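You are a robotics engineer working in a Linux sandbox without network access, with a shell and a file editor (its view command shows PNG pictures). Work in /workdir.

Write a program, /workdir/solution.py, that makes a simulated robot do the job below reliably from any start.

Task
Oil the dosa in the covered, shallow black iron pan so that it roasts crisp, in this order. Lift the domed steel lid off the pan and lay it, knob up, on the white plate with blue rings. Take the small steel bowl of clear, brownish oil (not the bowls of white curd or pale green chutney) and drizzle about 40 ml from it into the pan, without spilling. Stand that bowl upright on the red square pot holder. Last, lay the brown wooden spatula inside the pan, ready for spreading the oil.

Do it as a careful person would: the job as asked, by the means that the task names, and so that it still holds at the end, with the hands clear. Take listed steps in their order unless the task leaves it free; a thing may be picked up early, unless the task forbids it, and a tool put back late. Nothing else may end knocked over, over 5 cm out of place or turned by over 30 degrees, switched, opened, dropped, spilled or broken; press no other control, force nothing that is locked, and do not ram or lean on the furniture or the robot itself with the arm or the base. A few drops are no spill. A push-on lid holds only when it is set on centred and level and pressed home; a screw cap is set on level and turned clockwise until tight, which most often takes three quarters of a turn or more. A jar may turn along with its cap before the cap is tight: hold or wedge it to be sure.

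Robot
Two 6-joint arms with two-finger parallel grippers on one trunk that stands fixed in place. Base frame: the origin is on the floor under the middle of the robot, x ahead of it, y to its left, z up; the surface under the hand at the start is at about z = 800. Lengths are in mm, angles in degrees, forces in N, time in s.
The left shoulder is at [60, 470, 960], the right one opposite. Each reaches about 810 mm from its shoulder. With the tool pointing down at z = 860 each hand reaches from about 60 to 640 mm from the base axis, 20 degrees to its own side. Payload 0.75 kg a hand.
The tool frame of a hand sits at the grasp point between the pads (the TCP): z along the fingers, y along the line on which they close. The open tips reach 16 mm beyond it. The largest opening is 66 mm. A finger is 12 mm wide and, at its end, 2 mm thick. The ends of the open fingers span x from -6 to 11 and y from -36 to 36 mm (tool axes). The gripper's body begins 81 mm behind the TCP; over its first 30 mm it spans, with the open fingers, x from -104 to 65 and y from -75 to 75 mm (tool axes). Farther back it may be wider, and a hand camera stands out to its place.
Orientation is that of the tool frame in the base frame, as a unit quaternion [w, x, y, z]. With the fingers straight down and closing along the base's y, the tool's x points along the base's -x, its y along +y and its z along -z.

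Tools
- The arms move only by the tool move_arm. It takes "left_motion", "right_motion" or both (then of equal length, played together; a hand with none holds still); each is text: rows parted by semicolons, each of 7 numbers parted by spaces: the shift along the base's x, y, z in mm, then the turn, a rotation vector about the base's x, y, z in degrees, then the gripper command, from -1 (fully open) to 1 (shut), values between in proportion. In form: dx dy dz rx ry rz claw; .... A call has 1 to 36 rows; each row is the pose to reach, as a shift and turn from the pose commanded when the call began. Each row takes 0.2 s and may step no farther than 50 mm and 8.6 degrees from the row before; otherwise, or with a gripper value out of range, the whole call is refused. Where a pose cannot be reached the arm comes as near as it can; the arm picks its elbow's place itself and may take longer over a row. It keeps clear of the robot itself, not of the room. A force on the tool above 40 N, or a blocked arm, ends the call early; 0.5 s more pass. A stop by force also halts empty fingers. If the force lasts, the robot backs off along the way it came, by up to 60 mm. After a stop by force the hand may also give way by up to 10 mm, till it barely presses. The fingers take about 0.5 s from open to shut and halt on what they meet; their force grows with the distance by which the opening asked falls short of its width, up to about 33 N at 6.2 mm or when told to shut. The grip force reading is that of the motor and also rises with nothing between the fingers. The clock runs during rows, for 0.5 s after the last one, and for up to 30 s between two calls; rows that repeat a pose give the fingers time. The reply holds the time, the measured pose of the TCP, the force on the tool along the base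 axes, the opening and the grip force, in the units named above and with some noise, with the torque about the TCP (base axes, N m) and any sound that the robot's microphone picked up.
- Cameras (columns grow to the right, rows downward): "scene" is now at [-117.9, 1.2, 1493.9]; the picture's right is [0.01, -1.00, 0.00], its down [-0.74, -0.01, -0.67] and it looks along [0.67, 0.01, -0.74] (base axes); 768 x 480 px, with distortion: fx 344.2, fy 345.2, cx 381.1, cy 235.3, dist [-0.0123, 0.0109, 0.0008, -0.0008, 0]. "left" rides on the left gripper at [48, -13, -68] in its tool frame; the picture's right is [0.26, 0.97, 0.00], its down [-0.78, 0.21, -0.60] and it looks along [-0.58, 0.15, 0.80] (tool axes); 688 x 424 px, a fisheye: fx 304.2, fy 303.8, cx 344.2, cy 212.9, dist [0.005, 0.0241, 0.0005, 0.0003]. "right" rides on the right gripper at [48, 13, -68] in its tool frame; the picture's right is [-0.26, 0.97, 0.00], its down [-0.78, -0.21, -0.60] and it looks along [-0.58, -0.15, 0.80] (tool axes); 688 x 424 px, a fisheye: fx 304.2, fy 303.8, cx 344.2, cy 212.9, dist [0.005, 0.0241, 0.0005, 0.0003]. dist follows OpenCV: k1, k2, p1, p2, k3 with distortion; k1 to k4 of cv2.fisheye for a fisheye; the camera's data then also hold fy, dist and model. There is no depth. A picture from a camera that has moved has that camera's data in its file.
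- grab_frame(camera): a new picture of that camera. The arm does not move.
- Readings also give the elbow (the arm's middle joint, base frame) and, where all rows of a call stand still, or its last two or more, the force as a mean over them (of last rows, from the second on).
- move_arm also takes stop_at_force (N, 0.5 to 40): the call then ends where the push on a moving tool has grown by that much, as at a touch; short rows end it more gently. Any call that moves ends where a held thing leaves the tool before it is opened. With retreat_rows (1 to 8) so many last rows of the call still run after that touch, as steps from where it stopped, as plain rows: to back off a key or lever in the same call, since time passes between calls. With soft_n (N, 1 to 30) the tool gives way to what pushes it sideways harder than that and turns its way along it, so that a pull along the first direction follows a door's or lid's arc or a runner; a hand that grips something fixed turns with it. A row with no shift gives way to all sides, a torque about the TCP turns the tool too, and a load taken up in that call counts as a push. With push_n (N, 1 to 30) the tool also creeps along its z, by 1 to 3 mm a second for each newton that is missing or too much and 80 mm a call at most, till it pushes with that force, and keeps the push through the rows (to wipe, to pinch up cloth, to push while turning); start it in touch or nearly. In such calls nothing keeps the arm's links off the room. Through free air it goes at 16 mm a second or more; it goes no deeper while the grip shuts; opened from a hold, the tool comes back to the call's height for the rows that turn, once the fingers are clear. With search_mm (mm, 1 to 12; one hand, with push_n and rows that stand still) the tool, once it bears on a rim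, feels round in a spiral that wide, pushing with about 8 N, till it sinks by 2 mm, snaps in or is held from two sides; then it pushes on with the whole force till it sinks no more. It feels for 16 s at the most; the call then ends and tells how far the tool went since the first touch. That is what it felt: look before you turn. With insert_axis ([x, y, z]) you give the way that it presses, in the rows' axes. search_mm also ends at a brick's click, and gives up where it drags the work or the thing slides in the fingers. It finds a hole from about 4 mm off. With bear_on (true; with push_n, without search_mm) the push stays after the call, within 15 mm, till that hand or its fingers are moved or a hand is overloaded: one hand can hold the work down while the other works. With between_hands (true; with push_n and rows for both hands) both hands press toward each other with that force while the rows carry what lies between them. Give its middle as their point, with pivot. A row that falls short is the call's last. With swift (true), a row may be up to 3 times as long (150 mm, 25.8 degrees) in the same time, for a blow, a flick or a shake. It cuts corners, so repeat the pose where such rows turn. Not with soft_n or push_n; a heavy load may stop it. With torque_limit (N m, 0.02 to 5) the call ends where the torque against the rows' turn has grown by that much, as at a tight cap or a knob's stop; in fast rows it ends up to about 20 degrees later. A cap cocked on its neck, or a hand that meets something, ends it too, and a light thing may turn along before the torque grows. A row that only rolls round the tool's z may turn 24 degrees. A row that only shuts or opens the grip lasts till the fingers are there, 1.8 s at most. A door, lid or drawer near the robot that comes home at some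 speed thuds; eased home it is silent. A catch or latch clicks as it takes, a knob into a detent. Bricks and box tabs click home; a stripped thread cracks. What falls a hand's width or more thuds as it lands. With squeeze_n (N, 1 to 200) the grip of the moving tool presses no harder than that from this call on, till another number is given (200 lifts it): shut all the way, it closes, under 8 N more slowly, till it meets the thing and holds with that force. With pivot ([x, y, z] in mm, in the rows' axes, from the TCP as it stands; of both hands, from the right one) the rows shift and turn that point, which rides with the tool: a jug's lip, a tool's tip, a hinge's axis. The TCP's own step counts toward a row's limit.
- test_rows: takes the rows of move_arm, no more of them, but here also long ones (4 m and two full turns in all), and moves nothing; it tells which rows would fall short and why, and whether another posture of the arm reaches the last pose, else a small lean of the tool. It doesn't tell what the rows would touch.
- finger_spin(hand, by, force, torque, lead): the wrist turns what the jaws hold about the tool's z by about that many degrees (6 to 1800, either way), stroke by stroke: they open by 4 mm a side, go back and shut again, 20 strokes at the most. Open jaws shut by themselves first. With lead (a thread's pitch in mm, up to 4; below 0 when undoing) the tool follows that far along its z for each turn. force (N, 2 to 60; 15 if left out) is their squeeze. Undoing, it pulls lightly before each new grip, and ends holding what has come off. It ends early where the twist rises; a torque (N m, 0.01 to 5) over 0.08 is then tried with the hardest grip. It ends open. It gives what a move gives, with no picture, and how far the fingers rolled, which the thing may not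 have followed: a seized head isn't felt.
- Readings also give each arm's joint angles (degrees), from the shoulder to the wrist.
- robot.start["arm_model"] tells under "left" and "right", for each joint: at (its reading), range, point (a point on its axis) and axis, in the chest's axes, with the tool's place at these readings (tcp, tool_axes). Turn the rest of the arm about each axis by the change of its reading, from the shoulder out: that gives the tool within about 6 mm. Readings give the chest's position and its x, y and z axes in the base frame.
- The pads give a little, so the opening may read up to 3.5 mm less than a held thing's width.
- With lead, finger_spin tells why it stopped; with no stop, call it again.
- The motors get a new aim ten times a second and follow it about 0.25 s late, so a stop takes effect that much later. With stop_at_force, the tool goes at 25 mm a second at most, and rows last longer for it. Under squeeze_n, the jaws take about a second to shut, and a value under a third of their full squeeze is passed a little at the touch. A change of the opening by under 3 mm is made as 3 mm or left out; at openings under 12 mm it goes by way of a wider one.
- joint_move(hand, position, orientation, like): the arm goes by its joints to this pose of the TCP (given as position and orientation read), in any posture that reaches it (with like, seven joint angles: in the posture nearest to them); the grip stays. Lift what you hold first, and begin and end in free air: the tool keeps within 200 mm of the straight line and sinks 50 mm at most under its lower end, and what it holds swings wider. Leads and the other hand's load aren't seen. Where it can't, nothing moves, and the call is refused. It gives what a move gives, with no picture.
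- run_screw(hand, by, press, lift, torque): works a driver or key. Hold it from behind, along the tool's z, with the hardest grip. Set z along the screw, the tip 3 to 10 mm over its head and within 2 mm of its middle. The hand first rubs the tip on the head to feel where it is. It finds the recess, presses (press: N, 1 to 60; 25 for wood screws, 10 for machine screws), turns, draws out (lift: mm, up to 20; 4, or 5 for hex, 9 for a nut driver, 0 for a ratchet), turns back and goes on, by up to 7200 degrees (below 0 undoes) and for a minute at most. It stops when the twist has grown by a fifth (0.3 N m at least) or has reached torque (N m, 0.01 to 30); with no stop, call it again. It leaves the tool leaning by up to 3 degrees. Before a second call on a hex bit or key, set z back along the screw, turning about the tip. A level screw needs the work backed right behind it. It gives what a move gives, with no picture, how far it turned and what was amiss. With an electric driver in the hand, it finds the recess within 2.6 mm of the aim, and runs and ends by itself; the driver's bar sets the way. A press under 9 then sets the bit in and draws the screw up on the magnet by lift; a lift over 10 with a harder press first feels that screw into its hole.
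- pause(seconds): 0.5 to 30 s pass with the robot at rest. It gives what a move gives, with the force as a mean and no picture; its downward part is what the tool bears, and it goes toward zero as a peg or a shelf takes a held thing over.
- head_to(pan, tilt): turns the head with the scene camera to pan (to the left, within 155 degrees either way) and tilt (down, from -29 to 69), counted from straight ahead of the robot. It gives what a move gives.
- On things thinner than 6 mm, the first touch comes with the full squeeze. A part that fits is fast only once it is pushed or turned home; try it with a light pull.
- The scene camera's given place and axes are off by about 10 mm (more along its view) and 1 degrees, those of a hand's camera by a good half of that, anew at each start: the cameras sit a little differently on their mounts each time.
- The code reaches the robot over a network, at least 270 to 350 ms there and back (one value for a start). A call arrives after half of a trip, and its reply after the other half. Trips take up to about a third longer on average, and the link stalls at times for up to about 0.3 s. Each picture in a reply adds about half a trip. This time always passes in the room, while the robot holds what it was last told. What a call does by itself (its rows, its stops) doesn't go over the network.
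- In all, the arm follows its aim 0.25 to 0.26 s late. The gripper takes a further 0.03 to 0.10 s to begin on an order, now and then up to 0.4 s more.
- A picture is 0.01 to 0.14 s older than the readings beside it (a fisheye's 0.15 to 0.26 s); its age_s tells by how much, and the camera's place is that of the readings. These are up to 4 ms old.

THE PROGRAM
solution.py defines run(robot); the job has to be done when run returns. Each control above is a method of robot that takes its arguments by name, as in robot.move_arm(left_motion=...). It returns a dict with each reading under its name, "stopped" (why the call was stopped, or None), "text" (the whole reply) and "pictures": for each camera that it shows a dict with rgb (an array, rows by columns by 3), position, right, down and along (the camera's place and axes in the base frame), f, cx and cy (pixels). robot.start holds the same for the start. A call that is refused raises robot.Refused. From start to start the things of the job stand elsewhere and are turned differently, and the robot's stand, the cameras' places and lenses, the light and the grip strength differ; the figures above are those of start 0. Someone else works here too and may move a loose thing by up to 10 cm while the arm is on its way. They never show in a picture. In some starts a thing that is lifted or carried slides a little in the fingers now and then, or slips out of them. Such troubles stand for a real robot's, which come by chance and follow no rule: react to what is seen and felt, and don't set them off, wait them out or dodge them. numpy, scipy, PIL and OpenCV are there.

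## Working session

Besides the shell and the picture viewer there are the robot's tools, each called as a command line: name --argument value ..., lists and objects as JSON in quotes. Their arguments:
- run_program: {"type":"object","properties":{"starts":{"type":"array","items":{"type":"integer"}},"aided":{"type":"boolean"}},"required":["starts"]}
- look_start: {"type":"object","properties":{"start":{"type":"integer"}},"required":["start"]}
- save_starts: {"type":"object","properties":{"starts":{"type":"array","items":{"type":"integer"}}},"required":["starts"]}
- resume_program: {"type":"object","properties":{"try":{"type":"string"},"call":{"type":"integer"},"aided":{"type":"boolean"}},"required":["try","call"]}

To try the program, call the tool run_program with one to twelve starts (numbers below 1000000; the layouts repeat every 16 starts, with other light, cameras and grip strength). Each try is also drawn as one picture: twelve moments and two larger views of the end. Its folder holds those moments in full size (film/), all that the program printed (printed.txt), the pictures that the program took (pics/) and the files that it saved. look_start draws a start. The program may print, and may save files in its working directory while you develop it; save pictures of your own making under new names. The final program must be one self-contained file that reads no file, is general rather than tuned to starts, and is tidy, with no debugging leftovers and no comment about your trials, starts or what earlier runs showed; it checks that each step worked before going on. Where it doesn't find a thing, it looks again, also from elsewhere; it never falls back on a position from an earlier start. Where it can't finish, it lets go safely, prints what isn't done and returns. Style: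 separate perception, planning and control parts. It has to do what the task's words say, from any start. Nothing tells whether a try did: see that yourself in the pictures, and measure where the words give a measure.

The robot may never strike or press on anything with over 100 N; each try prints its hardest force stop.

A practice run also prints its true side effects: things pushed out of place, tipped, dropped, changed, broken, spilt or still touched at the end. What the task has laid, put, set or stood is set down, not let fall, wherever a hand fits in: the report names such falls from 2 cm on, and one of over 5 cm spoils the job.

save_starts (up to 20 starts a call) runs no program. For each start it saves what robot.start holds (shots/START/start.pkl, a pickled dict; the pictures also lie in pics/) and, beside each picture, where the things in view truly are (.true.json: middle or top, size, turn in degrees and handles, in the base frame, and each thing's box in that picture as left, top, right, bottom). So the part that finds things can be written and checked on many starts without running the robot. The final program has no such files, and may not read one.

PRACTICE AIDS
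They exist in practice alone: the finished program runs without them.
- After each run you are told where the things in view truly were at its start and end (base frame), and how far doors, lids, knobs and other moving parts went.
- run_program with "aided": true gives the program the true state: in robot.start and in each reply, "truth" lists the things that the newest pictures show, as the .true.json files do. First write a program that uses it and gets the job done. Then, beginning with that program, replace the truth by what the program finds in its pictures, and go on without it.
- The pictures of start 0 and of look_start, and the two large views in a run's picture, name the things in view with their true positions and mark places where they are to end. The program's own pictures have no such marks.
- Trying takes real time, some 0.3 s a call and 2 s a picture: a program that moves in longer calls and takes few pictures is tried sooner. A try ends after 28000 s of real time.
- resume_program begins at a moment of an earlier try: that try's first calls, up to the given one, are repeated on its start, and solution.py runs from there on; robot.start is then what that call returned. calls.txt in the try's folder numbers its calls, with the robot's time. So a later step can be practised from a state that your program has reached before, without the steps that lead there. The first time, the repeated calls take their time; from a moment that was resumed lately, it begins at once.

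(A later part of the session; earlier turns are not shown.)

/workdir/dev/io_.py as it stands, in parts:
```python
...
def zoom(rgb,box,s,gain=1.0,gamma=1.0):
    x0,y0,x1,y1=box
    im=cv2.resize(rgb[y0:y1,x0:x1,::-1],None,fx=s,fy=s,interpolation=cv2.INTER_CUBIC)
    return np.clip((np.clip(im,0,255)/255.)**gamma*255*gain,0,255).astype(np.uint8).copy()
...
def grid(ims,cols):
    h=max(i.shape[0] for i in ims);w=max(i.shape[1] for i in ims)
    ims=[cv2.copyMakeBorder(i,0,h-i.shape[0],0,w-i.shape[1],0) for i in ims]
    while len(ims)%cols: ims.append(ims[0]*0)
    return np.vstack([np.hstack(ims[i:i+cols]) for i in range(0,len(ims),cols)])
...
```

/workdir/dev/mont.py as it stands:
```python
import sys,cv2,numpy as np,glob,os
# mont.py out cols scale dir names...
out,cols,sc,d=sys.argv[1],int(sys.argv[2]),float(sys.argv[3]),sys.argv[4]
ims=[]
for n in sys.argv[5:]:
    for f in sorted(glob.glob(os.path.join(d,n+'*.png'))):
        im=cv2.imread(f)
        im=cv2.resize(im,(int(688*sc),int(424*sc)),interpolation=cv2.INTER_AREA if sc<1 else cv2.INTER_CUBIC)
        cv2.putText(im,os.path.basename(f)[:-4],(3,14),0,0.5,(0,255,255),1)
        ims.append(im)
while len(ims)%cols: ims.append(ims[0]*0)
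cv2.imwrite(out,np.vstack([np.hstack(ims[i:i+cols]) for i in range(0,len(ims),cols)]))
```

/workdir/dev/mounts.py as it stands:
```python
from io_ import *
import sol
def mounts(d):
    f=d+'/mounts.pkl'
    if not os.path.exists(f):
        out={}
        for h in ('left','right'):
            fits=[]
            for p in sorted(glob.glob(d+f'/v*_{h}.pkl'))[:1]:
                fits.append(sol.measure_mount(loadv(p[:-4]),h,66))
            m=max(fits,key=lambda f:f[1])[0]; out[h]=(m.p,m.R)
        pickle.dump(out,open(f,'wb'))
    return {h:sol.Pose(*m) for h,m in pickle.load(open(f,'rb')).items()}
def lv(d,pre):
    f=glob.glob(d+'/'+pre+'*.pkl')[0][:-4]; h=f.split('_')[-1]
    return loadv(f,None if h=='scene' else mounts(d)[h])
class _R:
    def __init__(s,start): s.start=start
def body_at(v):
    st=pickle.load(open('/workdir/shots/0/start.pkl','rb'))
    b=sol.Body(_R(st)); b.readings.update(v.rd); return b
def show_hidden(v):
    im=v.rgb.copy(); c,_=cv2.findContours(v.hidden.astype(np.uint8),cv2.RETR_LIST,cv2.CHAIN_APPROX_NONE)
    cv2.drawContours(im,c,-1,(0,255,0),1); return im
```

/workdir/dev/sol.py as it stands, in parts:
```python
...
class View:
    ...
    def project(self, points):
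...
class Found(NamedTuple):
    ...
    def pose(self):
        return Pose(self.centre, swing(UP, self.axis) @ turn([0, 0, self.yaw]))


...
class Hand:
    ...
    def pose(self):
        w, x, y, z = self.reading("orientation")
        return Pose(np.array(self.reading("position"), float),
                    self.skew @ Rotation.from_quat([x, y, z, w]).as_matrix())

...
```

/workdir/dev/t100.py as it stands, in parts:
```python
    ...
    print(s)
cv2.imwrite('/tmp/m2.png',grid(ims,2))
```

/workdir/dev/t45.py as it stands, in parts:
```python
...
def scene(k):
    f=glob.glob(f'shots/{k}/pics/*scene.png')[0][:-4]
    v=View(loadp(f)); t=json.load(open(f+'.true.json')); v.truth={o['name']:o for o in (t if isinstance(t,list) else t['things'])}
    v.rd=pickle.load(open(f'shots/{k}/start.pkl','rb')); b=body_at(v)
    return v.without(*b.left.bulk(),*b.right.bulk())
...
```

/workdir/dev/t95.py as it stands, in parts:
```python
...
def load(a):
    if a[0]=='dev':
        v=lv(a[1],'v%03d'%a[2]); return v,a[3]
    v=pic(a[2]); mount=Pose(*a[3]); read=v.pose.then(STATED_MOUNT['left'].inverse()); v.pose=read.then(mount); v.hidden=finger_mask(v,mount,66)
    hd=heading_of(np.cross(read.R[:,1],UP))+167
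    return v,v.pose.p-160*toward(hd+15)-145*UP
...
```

```bash
cd /workdir && cp dev/final_a.py solution.py; n=$(grep -n "fingers missed" runs/035_start2000/log.txt | cut -d: -f1); sed -n "58,${n}p" runs/035_start2000/log.txt | sed -E 's/stops so far: [0-9]+, the hardest at/h/; s/ move r / /' | cut -c1-165
```

```text
located oil bowl <[ 762.9 -123.3  861. ] tilt [-0.2  0. ] sup 0.78 yaw 0>
  #44 16 t 91.3 [568.1, -175.8, 1020.2] hd 34.8 lean 24.6 yz 0.0 F [-22.1, -12.2, -7.9] w 66.1 0.0 q [29, 31, 56, 2, 68, -6] 
  #45 pic right ('steel oil', [738.0, -116.0, 831.0], 0)
sighted oil bowl <[ 737.  -127.7  862.9] tilt [-2.   1.9] sup 0.99 yaw 0>
  #46 3 t 93.9 [568.3, -175.0, 1020.7] hd 34.9 lean 24.6 yz 0.0 F [-11.2, -7.1, -2.7] w 39.9 0.0 q [29, 31, 56, 2, 68, -6] 
  #47 12 t 97.2 [663.0, -125.6, 929.7] hd 45.3 lean 54.4 yz -2.6 F [-20.3, -7.4, 2.5] w 39.9 0.0 q [26, 44, 63, 37, 24, -49] 
  #48 pic right ('steel oil', [738.0, -116.0, 831.0], 0)
homing oil bowl <[ 726.4 -103.2  854.8] tilt [ 2.1 -0.9] sup 0.90 yaw 0>
  #49 3 t 100.0 [660.5, -103.9, 928.4] hd 45.4 lean 57.1 yz -2.9 F [-18.8, -9.7, 4.0] w 39.9 0.1 q [28, 45, 63, 41, 21, -51] 
  #50 pic right ('steel oil', [738.0, -116.0, 831.0], 0)
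homing oil bowl <[ 726.3 -101.6  854.3] tilt [ 2.  -1.1] sup 0.98 yaw 0>
  #51 5 t 103.0 [690.2, -81.6, 893.3] hd 44.4 lean 59.8 yz -0.5 F [-25.1, -10.1, 4.4] w 39.9 0.1 q [28, 57, 49, 42, 21, -49] 
  #52 pic right ('steel oil', [738.0, -116.0, 831.0], 0)
homing oil bowl <[ 729.8 -101.9  856.1] tilt [0.2 0. ] sup 0.88 yaw 0>
  #53 4 t 105.7 [695.5, -74.5, 879.9] hd 44.8 lean 60.1 yz -0.3 F [-26.0, -11.2, 5.8] w 39.9 0.1 q [28, 61, 44, 42, 22, -48] 
  #54 5 t 107.6 [695.2, -70.6, 857.1] hd 45.4 lean 60.3 yz -0.3 F [-21.0, -9.6, 8.6] w 39.9 0.0 q [28, 64, 43, 47, 21, -54] 
  # TILT 55 2
MOVED 55 steel oil bowl [738.0, -116.0, 831.0] [732.0, -115.0, 832.0] -90.0 -100.0
  #55 3 t 109.3 [696.2, -70.6, 858.5] hd 45.4 lean 60.4 yz -0.6 F [-22.1, -10.4, 8.0] w 8.4 32.7 q [28, 64, 43, 46, 21, -53] 
  # TILT 56 5
  #56 6 t 111.4 [695.8, -72.3, 864.7] hd 45.9 lean 60.2 yz -7.8 F [27.0, 8.8, -10.1] w 6.1 33.3 q [29, 62, 45, 38, 17, -52] 
  # TILT 57 7
  #57 3 t 113.0 [695.7, -72.1, 866.8] hd 45.2 lean 60.2 yz -7.4 F [14.1, 4.2, -9.5] w 5.7 33.5 q [29, 61, 45, 36, 17, -49] 
  # TILT 58 10
  #58 3 t 114.6 [695.7, -69.1, 871.7] hd 45.5 lean 60.7 yz -7.4 F [-4.9, -1.7, -8.2] w 4.9 33.1 q [30, 61, 45, 37, 17, -50] 
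  #59 5 t 116.5 [698.5, -68.1, 884.4] hd 45.4 lean 60.3 yz -7.4 F [0.8, 1.0, -12.4] w 4.9 32.7 q [30, 61, 42, 31, 20, -44] 
  #60 4 t 118.1 [693.5, -69.5, 869.6] hd 45.6 lean 60.5 yz -7.3 F [33.2, 12.5, -15.2] w 4.9 33.4 q [30, 61, 46, 38, 17, -51] 
  #61 5 t 120.0 [692.2, -68.2, 874.0] hd 46.2 lean 59.6 yz -6.8 F [9.7, 4.5, -18.6] w 4.9 33.0 q [30, 61, 45, 35, 19, -48] 
  # TILT 62 9
  #62 2 t 121.3 [691.8, -69.7, 869.3] hd 45.8 lean 59.6 yz -7.2 F [-17.5, -7.3, 0.3] w 4.9 32.4 q [30, 61, 46, 36, 18, -49] stopped in row 2 (right hand): the force 
  # TILT 63 10
  #63 2 t 122.6 [692.5, -68.8, 870.4] hd 45.8 lean 60.5 yz -7.0 F [25.4, 9.9, -11.7] w 4.9 32.7 q [30, 61, 46, 38, 17, -51]  h 40 N
  #64 5 t 124.6 [693.4, -68.5, 877.5] hd 45.3 lean 59.9 yz -6.9 F [2.5, 1.5, -14.4] w 4.9 33.4 q [30, 60, 45, 33, 18, -45]  h 40 N
  #65 3 t 126.0 [690.8, -67.4, 873.8] hd 45.9 lean 59.7 yz -6.8 F [-23.1, -9.9, 1.4] w 4.9 33.1 q [30, 60, 45, 36, 18, -48] stopped in row 3 (right hand): the force 
  #66 2 t 127.3 [691.0, -68.6, 869.7] hd 45.8 lean 60.5 yz -7.3 F [27.7, 12.0, -12.3] w 4.9 33.4 q [30, 60, 47, 39, 16, -52]  h 40 N
  #67 5 t 129.2 [693.6, -68.8, 879.6] hd 45.6 lean 60.0 yz -7.1 F [5.6, 3.2, -13.7] w 4.9 32.9 q [30, 60, 45, 34, 19, -46]  h 40 N
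  #68 3 t 130.6 [692.1, -70.8, 872.0] hd 45.1 lean 59.8 yz -6.9 F [-20.6, -8.3, 1.3] w 4.9 33.1 q [30, 60, 46, 35, 17, -48] stopped in row 3 (right hand): the force 
  #69 2 t 131.9 [691.6, -68.6, 872.3] hd 45.9 lean 60.8 yz -7.4 F [22.6, 8.6, -9.0] w 4.9 32.9 q [30, 60, 47, 40, 16, -53]  h 40 N
  #70 5 t 133.8 [693.5, -69.5, 879.8] hd 45.6 lean 60.0 yz -7.4 F [1.0, 1.4, -12.9] w 4.9 33.2 q [30, 60, 45, 33, 18, -47]  h 40 N
  #71 3 t 135.3 [690.4, -68.8, 873.4] hd 45.5 lean 60.4 yz -7.4 F [29.4, 12.3, -14.3] w 4.9 33.2 q [30, 60, 47, 38, 16, -51]  h 40 N
  #72 5 t 137.2 [692.0, -69.0, 879.7] hd 45.3 lean 59.6 yz -7.3 F [9.3, 3.7, -18.1] w 4.9 32.6 q [30, 60, 46, 32, 18, -45]  h 40 N
  #73 3 t 138.6 [690.1, -68.5, 876.1] hd 45.6 lean 59.6 yz -7.0 F [-22.4, -9.5, 0.9] w 4.9 33.3 q [30, 60, 46, 34, 18, -47] stopped in row 3 (right hand): the force 
  #74 2 t 139.8 [690.2, -68.4, 874.2] hd 45.5 lean 60.8 yz -7.6 F [22.5, 8.1, -8.4] w 4.9 33.5 q [30, 60, 47, 39, 16, -52]  h 40 N
  #75 4 t 141.5 [692.6, -68.7, 882.2] hd 45.6 lean 60.5 yz -7.5 F [-0.6, 1.2, -10.9] w 4.9 32.8 q [30, 60, 46, 35, 18, -48]  h 40 N
  #76 3 t 143.0 [688.2, -70.7, 870.1] hd 45.9 lean 60.4 yz -7.3 F [28.1, 11.5, -15.4] w 4.9 33.2 q [30, 59, 49, 41, 16, -54]  h 40 N
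  #77 5 t 144.8 [690.1, -68.7, 880.7] hd 45.3 lean 59.8 yz -7.0 F [5.2, 1.8, -15.6] w 4.9 33.1 q [30, 59, 46, 33, 18, -46]  h 40 N
  #78 3 t 146.1 [686.9, -68.4, 875.0] hd 45.6 lean 59.3 yz -6.6 F [-20.4, -7.8, 0.7] w 4.9 32.5 q [30, 59, 47, 35, 18, -47] stopped in row 3 (right hand): the force 
  # TILT 79 11
  #79 3 t 147.7 [689.1, -67.4, 877.8] hd 45.5 lean 61.3 yz -7.5 F [16.5, 6.8, -6.0] w 4.9 33.0 q [30, 59, 48, 40, 16, -53]  h 40 N
  # TILT 80 9
  #80 4 t 149.4 [675.2, -71.0, 868.4] hd 45.8 lean 60.7 yz -8.3 F [23.5, 7.5, -12.7] w 4.9 33.0 q [30, 56, 55, 48, 12, -63]  h 40 N
  # TILT 81 10
  #81 4 t 151.1 [663.9, -69.8, 869.4] hd 45.2 lean 60.5 yz -7.7 F [17.7, 6.7, -15.3] w 4.9 33.2 q [31, 54, 60, 54, 10, -67]  h 40 N
  #82 4 t 152.8 [650.5, -69.9, 869.9] hd 45.5 lean 60.6 yz -7.3 F [18.4, 7.0, -16.8] w 4.9 32.5 q [32, 51, 65, 67, 9, -80]  h 40 N
  # TILT 83 9
  #83 3 t 154.3 [647.7, -68.5, 867.7] hd 46.1 lean 61.3 yz -8.2 F [9.5, 4.5, -5.5] w 4.6 33.9 q [32, 51, 66, 77, 8, -91]  h 40 N
  #84 3 t 155.8 [647.8, -68.6, 867.9] hd 45.9 lean 61.6 yz -8.1 F [6.8, 2.5, -2.0] w 4.6 33.2 q [32, 51, 66, 79, 8, -93]  h 40 N
  #85 3 t 157.3 [647.8, -68.6, 868.0] hd 45.9 lean 61.5 yz -8.1 F [-4.0, -2.8, 6.4] w 4.9 32.8 q [32, 51, 66, 79, 8, -93]  h 40 N
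  # TILT 86 8
  #86 2 t 158.6 [646.8, -67.8, 866.9] hd 46.3 lean 61.1 yz -8.7 F [2.2, 0.7, -2.1] w 4.9 33.2 q [32, 51, 66, 76, 8, -91]  h 40 N
  # TILT 87 0
  #87 3 t 160.3 [647.0, -67.9, 867.2] hd 45.8 lean 61.2 yz -7.8 F [3.4, 1.3, -3.9] w 38.8 0.0 q [32, 51, 66, 77, 8, -90]  h 40 N
  #88 10 t 163.2 [649.2, -67.9, 919.7] hd 45.5 lean 61.3 yz -8.0 F [-0.3, 1.5, -8.7] w 38.8 0.0 q [32, 47, 64, 43, 12, -56]  h 40 N
  #89 22 t 168.6 [309.2, -459.4, 1149.4] hd -0.2 lean 21.2 yz -2.1 F [2.8, 3.2, -9.3] w 65.7 0.0 q [6, -32, 104, -4, 87, 5]  h 40 N
  #90 16 t 172.7 [544.1, -158.6, 1011.7] hd 34.9 lean 23.9 yz -0.4 F [-20.1, -13.1, -8.1] w 65.7 0.1 q [32, 28, 62, 1, 66, -3]  h 40 N
  #91 pic right ('steel oil', [691.0, -104.0, 831.0], 0)
sighted oil bowl <[ 688.5 -112.7  867.5] tilt [-3.  1.] sup 0.91 yaw 0>
  #92 3 t 175.6 [544.0, -157.9, 1012.1] hd 35.0 lean 23.8 yz -0.4 F [-12.8, -8.4, -3.1] w 39.9 0.0 q [33, 28, 62, 1, 66, -3]  h 40 N
  #93 10 t 178.5 [616.5, -112.1, 930.3] hd 45.3 lean 46.3 yz -3.2 F [3.5, 3.9, 7.5] w 39.9 0.0 q [30, 38, 69, 18, 28, -29]  h 40 N
  #94 pic right ('steel oil', [691.0, -104.0, 831.0], 0)
homing oil bowl <[679.4 -94.7 856.1] tilt [ 2.1 -0.8] sup 0.92 yaw 0>
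  #95 3 t 181.2 [612.2, -98.1, 917.7] hd 45.1 lean 45.2 yz -3.3 F [-20.3, -13.6, 0.7] w 39.9 0.2 q [32, 40, 67, 15, 28, -25]  h 40 N
  #96 2 t 182.5 [613.6, -95.1, 923.3] hd 44.9 lean 45.7 yz -3.2 F [-8.9, -4.3, -6.7] w 39.9 0.1 q [32, 40, 66, 14, 29, -24]  h 40 N
  #97 pic right ('steel oil', [691.0, -104.0, 831.0], 0)
homing oil bowl <[679.9 -94.6 856.2] tilt [ 2.1 -0.7] sup 0.94 yaw 0>
  #98 5 t 185.5 [638.4, -74.2, 884.5] hd 45.0 lean 44.9 yz -1.7 F [-24.4, -16.5, 1.3] w 39.9 0.1 q [32, 51, 53, 15, 32, -23]  h 40 N
  #99 pic right ('steel oil', [691.0, -104.0, 831.0], 0)
homing oil bowl <[684.  -94.4 857.6] tilt [ 0.1 -0. ] sup 0.94 yaw 0>
  #100 5 t 188.4 [650.4, -65.2, 872.3] hd 45.0 lean 44.7 yz -1.1 F [-32.6, -19.5, 2.6] w 39.9 0.0 q [32, 57, 45, 14, 35, -22]  h 40 N
  #101 5 t 190.3 [651.8, -64.8, 871.4] hd 45.6 lean 45.3 yz -1.5 F [-21.8, -18.7, 24.6] w 40.7 2.7 q [32, 57, 45, 15, 34, -23]  h 40 N
  #102 5 t 192.0 [651.1, -65.0, 871.7] hd 45.9 lean 45.5 yz -1.7 F [-5.7, -4.7, 5.2] w 40.3 2.5 q [32, 57, 45, 15, 34, -24] stopped in row 4 (right hand): the force 
  #103 5 t 193.9 [651.1, -64.8, 871.4] hd 45.3 lean 46.0 yz -1.8 F [-10.4, -11.6, 19.9] w 40.7 2.7 q [32, 56, 46, 15, 33, -24]  h 71 N
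  #104 5 t 195.4 [650.6, -64.9, 871.8] hd 45.5 lean 45.8 yz -1.8 F [-5.5, -3.6, 2.7] w 40.3 2.0 q [32, 56, 46, 15, 33, -24] stopped in row 4 (right hand): the force 
  #105 5 t 197.2 [650.4, -64.8, 872.3] hd 45.6 lean 45.9 yz -2.0 F [-2.5, -3.2, 3.5] w 40.3 1.3 q [32, 56, 46, 15, 33, -24] stopped in row 5 (right hand): the force 
  #106 5 t 199.0 [650.5, -64.7, 872.2] hd 45.7 lean 45.9 yz -1.9 F [-5.7, -4.2, 3.0] w 40.3 0.9 q [32, 56, 46, 15, 33, -24] stopped in row 5 (right hand): the force 
TROUBLE the right arm was stopped on its way
  #107 10 t 201.9 [652.3, -62.7, 919.9] hd 45.6 lean 45.9 yz -1.9 F [-1.7, -1.0, -8.8] w 39.9 0.1 q [32, 55, 40, 13, 40, -21]  h 71 N
  #108 5 t 203.8 [651.8, -63.1, 939.9] hd 45.5 lean 46.0 yz -2.0 F [-1.3, -1.3, -8.7] w 39.9 0.1 q [32, 54, 38, 12, 43, -20]  h 71 N
  #109 5 t 205.7 [647.1, -65.4, 915.1] hd 45.8 lean 44.9 yz -1.8 F [18.7, 10.4, 3.2] w 39.9 0.1 q [32, 54, 43, 13, 40, -21]  h 71 N
  #110 6 t 207.8 [646.6, -59.9, 946.1] hd 45.5 lean 46.6 yz -2.0 F [9.8, 6.3, -5.8] w 39.9 0.1 q [33, 52, 41, 12, 42, -19]  h 71 N
  #111 6 t 210.0 [639.9, -64.4, 911.4] hd 45.7 lean 45.4 yz -1.6 F [9.1, 6.2, -1.0] w 39.9 0.1 q [33, 52, 48, 14, 37, -21]  h 71 N
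  #112 6 t 212.1 [638.2, -62.9, 948.8] hd 45.7 lean 46.5 yz -2.0 F [-0.5, -1.1, -9.0] w 39.9 0.0 q [33, 49, 46, 12, 40, -20]  h 71 N
  #113 6 t 214.1 [632.1, -65.8, 915.4] hd 45.3 lean 45.8 yz -1.7 F [10.7, 6.0, 3.5] w 39.9 0.0 q [33, 49, 52, 13, 34, -21]  h 71 N
  #114 6 t 216.2 [629.8, -60.9, 943.7] hd 45.6 lean 46.2 yz -2.1 F [-1.0, -2.1, -9.8] w 39.9 0.1 q [34, 47, 50, 12, 38, -19]  h 71 N
  #115 6 t 218.3 [620.7, -65.0, 911.8] hd 45.8 lean 45.1 yz -1.6 F [18.7, 11.9, 1.5] w 39.9 0.1 q [34, 47, 56, 14, 33, -21]  h 71 N
  #116 6 t 220.5 [620.1, -61.2, 951.2] hd 45.6 lean 46.8 yz -2.4 F [12.0, 6.5, -6.1] w 39.9 0.1 q [34, 44, 54, 12, 36, -19]  h 71 N
  #117 7 t 222.7 [610.8, -65.3, 917.1] hd 46.0 lean 45.4 yz -1.8 F [6.6, 3.9, 2.4] w 39.9 0.2 q [34, 44, 60, 14, 31, -21]  h 71 N
  #118 21 t 227.8 [300.8, -457.2, 1136.3] hd -0.2 lean 22.6 yz -1.4 F [1.8, 2.0, -9.5] w 65.7 0.1 q [6, -35, 109, -4, 83, 6]  h 71 N
  #119 pic scene ('steel oil', [691.0, -104.0, 831.0], 0)
followed pan with the dosa <[467.3  44.8 806. ] tilt [-0.2 -0.1] sup 0.88 yaw 0>
  #120 16 t 232.9 [548.4, -158.4, 1007.7] hd 34.7 lean 24.5 yz -1.2 F [-19.8, -13.4, -7.2] w 65.7 0.1 q [33, 29, 62, 0, 65, -2]  h 71 N
  #121 pic right ('steel oil', [691.0, -104.0, 831.0], 0)
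sighted oil bowl <[ 685.6 -111.1  866. ] tilt [-1.6  0.7] sup 0.93 yaw 0>
  #122 3 t 235.9 [548.4, -157.7, 1007.6] hd 35.1 lean 24.5 yz -1.3 F [-1.0, 0.6, 2.3] w 39.9 0.2 q [33, 29, 62, 0, 65, -3]  h 71 N
  #123 10 t 238.8 [614.1, -113.5, 929.2] hd 44.8 lean 45.1 yz -2.6 F [-8.6, -3.5, 4.0] w 39.9 0.2 q [30, 38, 68, 17, 30, -27]  h 71 N
  #124 pic right ('steel oil', [691.0, -104.0, 831.0], 0)
homing oil bowl <[680.1 -95.6 857. ] tilt [ 1.7 -0.7] sup 0.92 yaw 0>
  #125 3 t 241.3 [615.0, -99.7, 921.1] hd 45.2 lean 45.3 yz -3.0 F [-19.3, -11.3, 0.2] w 39.9 0.1 q [32, 40, 66, 16, 29, -26]  h 71 N
  #126 pic right ('steel oil', [691.0, -104.0, 831.0], 0)
homing oil bowl <[680.3 -94.8 856.6] tilt [ 1.7 -0.7] sup 0.94 yaw 0>
  #127 5 t 244.3 [640.0, -72.7, 887.1] hd 44.9 lean 45.2 yz -1.7 F [-25.3, -17.4, 0.3] w 39.9 0.1 q [32, 52, 52, 15, 32, -23]  h 71 N
  #128 pic right ('steel oil', [691.0, -104.0, 831.0], 0)
homing oil bowl <[684.1 -94.6 857.6] tilt [ 0. -0.] sup 0.87 yaw 0>
  #129 5 t 247.4 [650.5, -64.8, 872.3] hd 45.5 lean 44.6 yz -1.4 F [5.2, 2.1, 1.9] w 39.9 0.6 q [32, 57, 44, 14, 36, -22] stopped in row 5 (right hand): the force on
  #130 2 t 248.7 [650.2, -64.8, 872.5] hd 45.1 lean 44.4 yz -1.6 F [12.1, 5.3, -2.6] w 39.9 0.7 q [32, 57, 44, 13, 36, -21]  h 71 N
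  #131 5 t 250.7 [650.3, -64.4, 871.4] hd 44.9 lean 46.6 yz -1.6 F [3.4, -2.0, 18.1] w 40.3 2.6 q [32, 56, 48, 16, 32, -23]  h 71 N
  #132 5 t 252.3 [650.4, -64.5, 871.5] hd 45.4 lean 46.1 yz -1.6 F [10.8, 3.9, 4.8] w 40.3 1.5 q [32, 56, 47, 16, 32, -24] stopped in row 4 (right hand): the force o
  #133 5 t 254.2 [650.7, -64.4, 871.4] hd 45.2 lean 46.4 yz -1.8 F [-0.7, -4.3, 18.6] w 40.7 2.0 q [32, 56, 47, 16, 32, -24]  h 71 N
  #134 5 t 255.7 [650.3, -64.5, 871.8] hd 45.4 lean 46.0 yz -1.8 F [2.3, 0.5, 4.0] w 40.3 1.9 q [32, 56, 47, 15, 32, -24] stopped in row 3 (right hand): the force on
  #135 5 t 257.6 [650.0, -64.4, 872.2] hd 45.6 lean 46.0 yz -2.0 F [-1.5, -1.3, 2.9] w 40.3 1.5 q [32, 56, 47, 15, 33, -23] stopped in row 5 (right hand): the force 
  #136 5 t 259.6 [650.0, -64.4, 872.2] hd 45.6 lean 46.0 yz -2.0 F [-4.9, -3.9, 2.5] w 40.3 1.8 q [32, 56, 47, 15, 33, -24] stopped in row 5 (right hand): the force 
TROUBLE the right arm was stopped on its way
  #137 10 t 262.5 [652.6, -63.0, 918.9] hd 45.4 lean 45.9 yz -2.0 F [0.3, -0.1, -9.5] w 39.9 0.0 q [32, 55, 41, 12, 40, -20]  h 71 N
  #138 5 t 264.4 [650.5, -62.1, 940.6] hd 45.3 lean 46.0 yz -2.1 F [2.9, 0.4, -9.0] w 39.9 0.1 q [32, 53, 39, 11, 43, -19]  h 71 N
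  #139 5 t 266.4 [646.3, -64.5, 913.6] hd 45.8 lean 45.4 yz -2.0 F [18.0, 10.0, 2.9] w 39.9 0.1 q [32, 53, 44, 13, 38, -21]  h 71 N
  #140 6 t 268.4 [646.2, -63.1, 944.6] hd 45.2 lean 46.6 yz -2.0 F [8.4, 4.0, -6.9] w 39.9 0.1 q [33, 51, 42, 12, 41, -19]  h 71 N
  #141 6 t 270.5 [638.6, -64.6, 912.4] hd 45.6 lean 45.4 yz -1.8 F [8.3, 4.6, 1.4] w 39.9 0.2 q [33, 51, 49, 13, 36, -21]  h 71 N
  #142 6 t 272.6 [636.7, -62.7, 943.9] hd 45.3 lean 46.3 yz -2.2 F [-1.0, -0.3, -9.4] w 39.9 0.0 q [33, 49, 47, 12, 39, -19]  h 71 N
  #143 6 t 274.6 [631.9, -64.1, 920.8] hd 45.5 lean 46.1 yz -1.9 F [-1.5, -1.5, 1.1] w 39.9 0.1 q [33, 48, 52, 13, 34, -21]  h 71 N
  #144 5 t 276.5 [629.9, -62.7, 938.9] hd 45.4 lean 45.9 yz -1.9 F [-1.5, -2.3, -8.7] w 39.9 0.0 q [34, 48, 50, 12, 38, -19]  h 71 N
  #145 5 t 278.5 [623.1, -64.5, 917.0] hd 45.8 lean 45.7 yz -2.0 F [19.5, 11.1, 0.9] w 39.9 0.1 q [34, 47, 56, 14, 33, -22]  h 71 N
  #146 5 t 280.4 [622.6, -62.5, 938.5] hd 45.1 lean 46.3 yz -2.1 F [-0.9, -1.2, -8.8] w 39.9 0.1 q [34, 46, 54, 11, 35, -18]  h 71 N
  #147 5 t 282.2 [615.2, -63.9, 915.0] hd 45.5 lean 45.3 yz -1.6 F [16.4, 10.7, 1.5] w 39.9 0.1 q [34, 46, 58, 13, 32, -20]  h 71 N
  #148 21 t 287.3 [301.5, -456.8, 1139.9] hd 0.2 lean 22.5 yz -1.7 F [2.9, 1.5, -9.3] w 65.7 0.1 q [6, -35, 108, -4, 84, 5]  h 71 N
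  #149 pic scene ('steel oil', [691.0, -104.0, 831.0], 0)
followed pan with the dosa <[467.9  44.9 806. ] tilt [-0.2 -0.1] sup 0.88 yaw 0>
  #150 16 t 292.6 [548.1, -162.0, 1009.9] hd 34.8 lean 24.9 yz -1.0 F [-19.4, -13.4, -7.2] w 65.7 0.1 q [32, 28, 63, 0, 64, -3]  h 71 N
  #151 pic right ('steel oil', [691.0, -104.0, 831.0], 0)
sighted oil bowl <[ 685.7 -111.3  866.2] tilt [-1.9  0.8] sup 0.91 yaw 0>
  #152 3 t 295.6 [547.6, -161.3, 1010.1] hd 35.0 lean 24.8 yz -1.0 F [-19.8, -12.3, -7.7] w 39.9 0.0 q [32, 28, 63, 0, 64, -3]  h 71 N
  #153 10 t 298.7 [612.7, -111.7, 928.9] hd 45.0 lean 45.2 yz -3.2 F [-14.7, -8.1, 0.9] w 39.9 0.0 q [30, 38, 69, 17, 29, -27]  h 71 N
  #154 pic right ('steel oil', [691.0, -104.0, 831.0], 0)
homing oil bowl <[679.9 -95.3 857. ] tilt [ 1.9 -0.8] sup 0.93 yaw 0>
  #155 3 t 301.3 [613.8, -98.6, 921.4] hd 45.0 lean 45.3 yz -2.9 F [-19.5, -12.2, 0.4] w 39.9 0.0 q [32, 40, 67, 15, 29, -25]  h 71 N
  #156 pic right ('steel oil', [691.0, -104.0, 831.0], 0)
homing oil bowl <[680.2 -94.6 856.6] tilt [ 1.8 -0.8] sup 0.94 yaw 0>
  #157 5 t 304.5 [641.0, -72.5, 885.8] hd 45.0 lean 45.2 yz -1.9 F [-24.7, -16.2, 0.5] w 39.9 0.1 q [32, 52, 52, 14, 32, -23]  h 71 N
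  #158 pic right ('steel oil', [691.0, -104.0, 831.0], 0)
homing oil bowl <[683.8 -94.7 857.7] tilt [0.1 0. ] sup 0.83 yaw 0>
  #159 5 t 307.5 [649.2, -64.5, 871.5] hd 45.0 lean 44.7 yz -1.4 F [-29.7, -18.3, 1.6] w 39.5 0.0 q [32, 57, 45, 14, 35, -22]  h 71 N
  #160 5 t 309.4 [650.5, -64.4, 870.9] hd 45.6 lean 45.3 yz -1.4 F [-25.8, -18.6, 17.6] w 40.3 2.4 q [32, 57, 45, 15, 34, -23]  h 71 N
  #161 5 t 311.1 [650.1, -64.4, 871.1] hd 45.8 lean 45.3 yz -1.6 F [-12.1, -9.1, 4.0] w 40.3 1.0 q [32, 57, 46, 16, 34, -24] stopped in row 5 (right hand): the force
  #162 5 t 313.0 [650.5, -64.2, 870.6] hd 45.6 lean 45.9 yz -1.5 F [-4.2, -6.4, 21.3] w 40.7 3.2 q [32, 56, 46, 16, 33, -24]  h 71 N
  #163 5 t 314.6 [650.1, -64.2, 871.3] hd 45.8 lean 45.5 yz -2.0 F [9.5, 4.3, 5.5] w 40.3 1.7 q [32, 56, 46, 15, 34, -24] stopped in row 4 (right hand): the force on
  #164 5 t 316.5 [650.3, -64.2, 870.8] hd 45.2 lean 45.7 yz -1.6 F [-6.2, -8.5, 19.6] w 40.7 2.0 q [32, 56, 46, 15, 33, -23]  h 71 N
MOVED 165 steel oil bowl [691.0, -104.0, 831.0] [685.0, -136.0, 831.0] -87.0 -112.0
MOVED 165 oil spoon [615.0, -150.0, 807.0] [594.0, -148.0, 807.0] 82.0 102.0
  #165 3 t 317.6 [647.6, -63.1, 869.9] hd 45.6 lean 45.2 yz -1.5 F [-0.7, -6.7, 0.9] w 35.3 0.1 q [32, 56, 46, 15, 34, -23] stopped in row 1 (right hand): the force 
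  #166 3 t 319.7 [647.5, -63.3, 869.9] hd 45.7 lean 45.1 yz -1.5 F [-0.8, -1.1, 0.8] w 41.0 0.1 q [32, 56, 46, 15, 34, -23]  h 71 N
TROUBLE the fingers missed the oil bowl
```

```bash
cd /workdir && python3 dev/mont.py /tmp/m1.png 2 1.1 runs/035_start2000 v052 v091 v097 v099; ls runs/035_start2000/film; python3 - <<'E'
import json,glob
for s in (0,1):
    t=json.load(open(glob.glob(f'/workdir/shots/{s}/pics/*scene.true.json')[0]))
    for o in (t if isinstance(t,list) else t.get('things',t)):
        if any(k in o['name'] for k in ('stove','oil jar','oil bowl','spoon','right burner','dosa')): print(s,{k:v for k,v in o.items() if k!='box'})
E
```

```text
00_0s.png
01_40s.png
02_86s.png
03_137s.png
04_218s.png
05_323s.png
06_456s.png
07_532s.png
08_622s.png
09_686s.png
10_864s.png
11_933s.png
0 {'name': 'steel oil bowl', 'centre': [738.0, -116.0, 831.0], 'size': [96.0, 94.0, 62.0], 'yaw': -90.0, 'tilt': 0, 'foot_top_z': [800.0, 862.0]}
0 {'name': 'iron dosa pan', 'centre': [450.0, 50.0, 813.0], 'size': [351.0, 251.0, 26.0], 'yaw': -90.0, 'tilt': 0, 'foot_top_z': [800.0, 826.0]}
0 {'name': 'oil spoon', 'centre': [615.0, -150.0, 807.0], 'size': [140.0, 29.0, 14.0], 'yaw': 82.0, 'tilt': 0, 'foot_top_z': [800.0, 814.0], 'handles': [[612.0, -169.0, 807.0]]}
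0 {'name': 'right burner knob', 'centre': [638.0, 76.0, 881.0], 'handles': [[626.0, 76.0, 886.0]], 'moves': 'turns', 'axis': [-0.91, 0.0, 0.42], 'pivot': [649.0, 76.0, 876.0], 'now': 0.0, 'shut_open': [0.0, 170.0]}
1 {'name': 'steel oil bowl', 'centre': [688.0, -216.0, 831.0], 'size': [96.0, 94.0, 62.0], 'yaw': -90.0, 'tilt': 0, 'foot_top_z': [800.0, 862.0]}
1 {'name': 'iron dosa pan', 'centre': [400.0, -50.0, 813.0], 'size': [351.0, 251.0, 26.0], 'yaw': -90.0, 'tilt': 0, 'foot_top_z': [800.0, 826.0]}
1 {'name': 'right burner knob', 'centre': [588.0, -25.0, 881.0], 'handles': [[576.0, -25.0, 886.0]], 'moves': 'turns', 'axis': [-0.91, 0.0, 0.42], 'pivot': [599.0, -25.0, 876.0], 'now': 0.0, 'shut_open': [0.0, 170.0]}
1 {'name': 'oil spoon', 'centre': [565.0, -250.0, 807.0], 'size': [140.0, 29.0, 14.0], 'yaw': 82.0, 'tilt': 0, 'foot_top_z': [800.0, 814.0], 'handles': [[562.0, -269.0, 807.0]]}
```

View /tmp/m1.png

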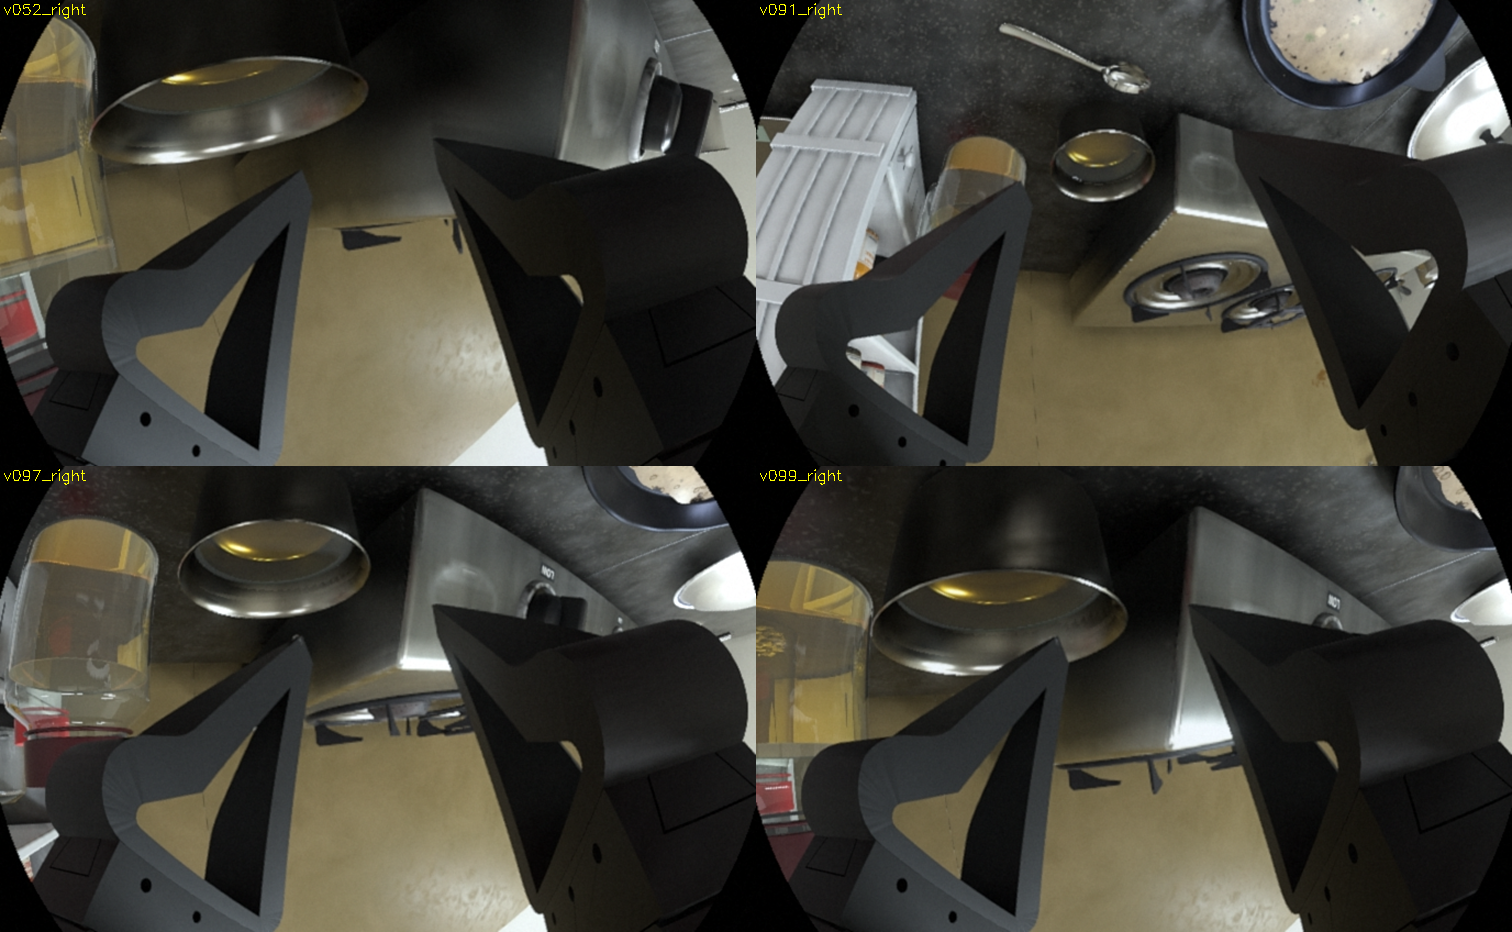

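```bash
cd /workdir; for r in 2001 2000 2005; do echo == $r; grep -E -A0 "pic right|homing|sighted oil|TROUBLE" runs/035_start$r/log.txt | awk '/forced slip 1/{f=1} f' | sed -E "s/ *#([0-9]+) pic right \('steel oil', /#\1 /; s/oil bowl//; s/ yaw 0>//" | paste -sd' ' | sed -E 's/ (#|TROUBLE)/\n\1/g' | cut -c1-140 | head -24; done
```

```text
== 2001
TROUBLE forced slip 1 at 97 from the pan, 321 from the holder --
#90 [420.0, -81.0, 837.0], 0) sighted  <[403.1 -89.2 868.8] tilt [0.5 0.2] sup 0.68 --
#93 [420.0, -81.0, 837.0], 0) homing  <[423.3 -90.8 873.3] tilt [-0.1  0.1] sup 0.75 --
#95 [420.0, -81.0, 837.0], 0) homing  <[423.8 -89.9 873.5] tilt [-0.1  0.1] sup 0.71 --
#97 [420.0, -81.0, 837.0], 0) homing  <[424.3 -88.4 871.4] tilt [-0.   0.2] sup 0.76 --
TROUBLE forced slip 2 at 52 from the pan, 323 from the holder --
#184 [376.0, -98.0, 837.0], 0) sighted  None --
#192 [376.0, -98.0, 837.0], 0) sighted  <[ 362.4 -101.6  864.2] tilt [ 0.1 -2.5] sup 0.50 --
#195 [376.0, -98.0, 837.0], 0) homing  <[ 381.2 -109.1  869.8] tilt [-0.1  2.4] sup 0.60
TROUBLE the  is not where it was seen --
#200 [376.0, -98.0, 837.0], 0) sighted  None --
#208 [376.0, -98.0, 837.0], 0) sighted  <[ 370.8 -108.9  854. ] tilt [-1.1  0.4] sup 0.56 --
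#211 [376.0, -98.0, 837.0], 0) homing  <[ 381.5 -106.5  867.4] tilt [0.1 1.9] sup 0.64
TROUBLE the  is not where it was seen --
#217 [376.0, -98.0, 837.0], 0) sighted  None --
#225 [376.0, -98.0, 837.0], 0) sighted  <[ 363.3 -113.2  856.1] tilt [ 1.7 -3.1] sup 0.52 --
#228 [376.0, -98.0, 837.0], 0) homing  <[ 375.5 -140.5  876.9] tilt [2.4 2.2] sup 0.49
TROUBLE the  is not where it was seen --
#233 [376.0, -98.0, 837.0], 0) sighted  None --
#241 [376.0, -98.0, 837.0], 0) sighted  <[ 376.2 -115.9  851.2] tilt [-1.6  2.3] sup 0.53 --
#244 [376.0, -98.0, 837.0], 0) homing  <[ 381.7 -107.2  867. ] tilt [-0.3  2.4] sup 0.54
TROUBLE the  is not where it was seen --
#250 [376.0, -97.0, 837.0], 0) sighted  <[ 361.5 -111.4  859.3] tilt [-0.3  1.9] sup 0.63 --
#253 [376.0, -97.0, 837.0], 0) homing  <[ 378.3 -108.   870.2] tilt [0.7 0.9] sup 0.58
== 2000
TROUBLE forced slip 1 at 77 from the pan, 280 from the holder --
#219 [463.0, 18.0, 837.0], 0) sighted  None --
#223 [463.0, 18.0, 837.0], 0) sighted  <[467.4  16.9 877.4] tilt [-3.2 -0.5] sup 0.77 --
#226 [463.0, 18.0, 837.0], 0) homing  <[448.   22.8 863.5] tilt [4.  1.2] sup 0.72 --
#228 [463.0, 18.0, 837.0], 0) homing  <[449.1  24.7 861.6] tilt [3.4 0.5] sup 0.75 --
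#231 [463.0, 18.0, 837.0], 0) homing  <[454.5  26.3 864.7] tilt [-0.  -0.3] sup 0.87 --
TROUBLE forced slip 2 at 47 from the pan, 294 from the holder --
#319 [453.0, 5.0, 837.0], 0) sighted  None --
#323 [453.0, 5.0, 837.0], 0) sighted  <[462.6   6.3 873.3] tilt [-4.2 -1.2] sup 0.72 --
#326 [453.0, 5.0, 837.0], 0) homing  <[447.2  15.6 849.7] tilt [ 0.5 -1.1] sup 0.54
TROUBLE the  is not where it was seen --
#330 [453.0, 5.0, 837.0], 0) sighted  <[443.9   2.1 870.1] tilt [ 0.3 -0.2] sup 0.80 --
#334 [453.0, 5.0, 837.0], 0) homing  <[435.2   7.7 861.1] tilt [4.3 1.8] sup 0.69 --
#336 [453.0, 5.0, 837.0], 0) homing  <[429.6   4.9 863.3] tilt [2.8 1.9] sup 0.50
TROUBLE the  is not where it was seen --
#340 [453.0, 5.0, 837.0], 0) sighted  <[444.1   0.8 870.8] tilt [ 0.2 -0.1] sup 0.79 --
#343 [453.0, 5.0, 837.0], 0) homing  <[435.3   7.2 861.6] tilt [4.2 2.2] sup 0.68 --
#345 [453.0, 5.0, 837.0], 0) homing  <[435.8   8.4 860.2] tilt [4.4 1.8] sup 0.71 --
#347 [453.0, 5.0, 837.0], 0) homing  <[443.4  12.  864.2] tilt [-0.6 -0.4] sup 0.72 --
TROUBLE forced slip 3 at 144 from the pan, 198 from the holder --
#379 [514.0, -122.0, 831.0], 0) sighted  <[ 513.7 -126.8  874.2] tilt [-3.1  0.4] sup 0.96 --
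#382 [514.0, -122.0, 831.0], 0) homing  <[ 498.6 -115.7  852.9] tilt [ 2.9 -0.3] sup 0.86 --
#384 [514.0, -122.0, 831.0], 0) homing  <[ 498.7 -115.4  852.4] tilt [ 3.1 -0.3] sup 0.81 --
#386 [514.0, -122.0, 831.0], 0) homing  <[ 503.5 -113.8  855.2] tilt [ 0.2 -0.2] sup 0.72 --
== 2005
TROUBLE forced slip 1 at 93 from the pan, 258 from the holder --
#89 [430.0, -30.0, 837.0], 0) sighted  <[418.  -32.4 874.1] tilt [-0.2 -0.8] sup 0.83 --
#92 [430.0, -30.0, 837.0], 0) homing  <[431.5 -38.5 869.2] tilt [0.8 1.3] sup 0.80 --
#94 [430.0, -30.0, 837.0], 0) homing  <[431.7 -38.6 869.8] tilt [0.9 1.5] sup 0.78 --
#96 [430.0, -30.0, 837.0], 0) homing  <[432.1 -34.8 871.1] tilt [ 0.1 -0. ] sup 0.83 --
TROUBLE forced slip 2 at 51 from the pan, 269 from the holder --
#168 [390.0, -46.0, 837.0], 0) sighted  <[383.6 -45.2 870.4] tilt [-2.  -2.1] sup 0.63 --
#171 [390.0, -46.0, 837.0], 0) homing  <[390.6 -56.5 867.2] tilt [2.8 2.4] sup 0.70 --
#173 [390.0, -46.0, 837.0], 0) homing  <[390.8 -56.2 867.4] tilt [2.5 2.4] sup 0.70 --
#176 [390.0, -46.0, 837.0], 0) homing  <[391.2 -53.7 867.4] tilt [1.2 1.4] sup 0.62 --
TROUBLE forced slip 3 at 150 from the pan, 169 from the holder --
#209 [466.0, -186.0, 831.0], 0) sighted  <[ 452.7 -194.1  865. ] tilt [0.7 0.9] sup 0.90 --
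#212 [466.0, -186.0, 831.0], 0) homing  <[ 464.  -198.   862.2] tilt [0.8 1.7] sup 0.83 --
#214 [466.0, -186.0, 831.0], 0) homing  <[ 467.2 -196.6  860.3] tilt [0.7 0.8] sup 0.82 --
#216 [466.0, -186.0, 831.0], 0) homing  <[ 465.9 -194.2  861.9] tilt [-0.   0.5] sup 0.69 --
TROUBLE forced slip 4 at 240 from the pan, 87 from the holder --
#246 [475.0, -188.0, 831.0], 0) sighted  <[ 466.2 -191.5  871.1] tilt [-1.1 -0.7] sup 0.85 --
#249 [475.0, -188.0, 831.0], 0) homing  <[ 473.5 -199.2  861.2] tilt [1.  1.2] sup 0.86 --
#251 [475.0, -188.0, 831.0], 0) homing  <[ 473.8 -199.2  861.3] tilt [1.1 1.4] sup 0.79 --
#253 [475.0, -188.0, 831.0], 0) homing  <[ 475.1 -195.5  862.5] tilt [ 0.2 -0.1] sup 0.74
```

```bash
cd /workdir && cat > dev/t105.py <<'E'
from mounts import *
from sol import *
ims=[]
for r,n in ((2001,184),(2001,195),(2001,97),(2000,319),(2000,334),(2000,336),(2005,168),(2005,171),(2005,176)):
    v=lv('runs/035_start%d'%r,'v%03d'%n); c=np.array(v.truth['steel oil bowl']['centre'])+[0,0,20]
    u=v.project(c).astype(int); h=int(min(170,max(70,80*300/np.linalg.norm(c-v.pose.p))))
    y0=max(u[1]-int(h*.8),0); x0=max(u[0]-h,0); im=zoom(v.rgb,(x0,y0,x0+2*h,y0+int(1.6*h)),255/h,1,0.75); cv2.putText(im,'%d %d'%(r,n),(3,14),0,0.5,(0,255,255),1); ims.append(im)
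cv2.imwrite('/tmp/m2.png',grid(ims,3))
E
PYTHONPATH=dev:$PYTHONPATH OMP_NUM_THREADS=1 python3 dev/t105.py
```

```text
(no output)
```

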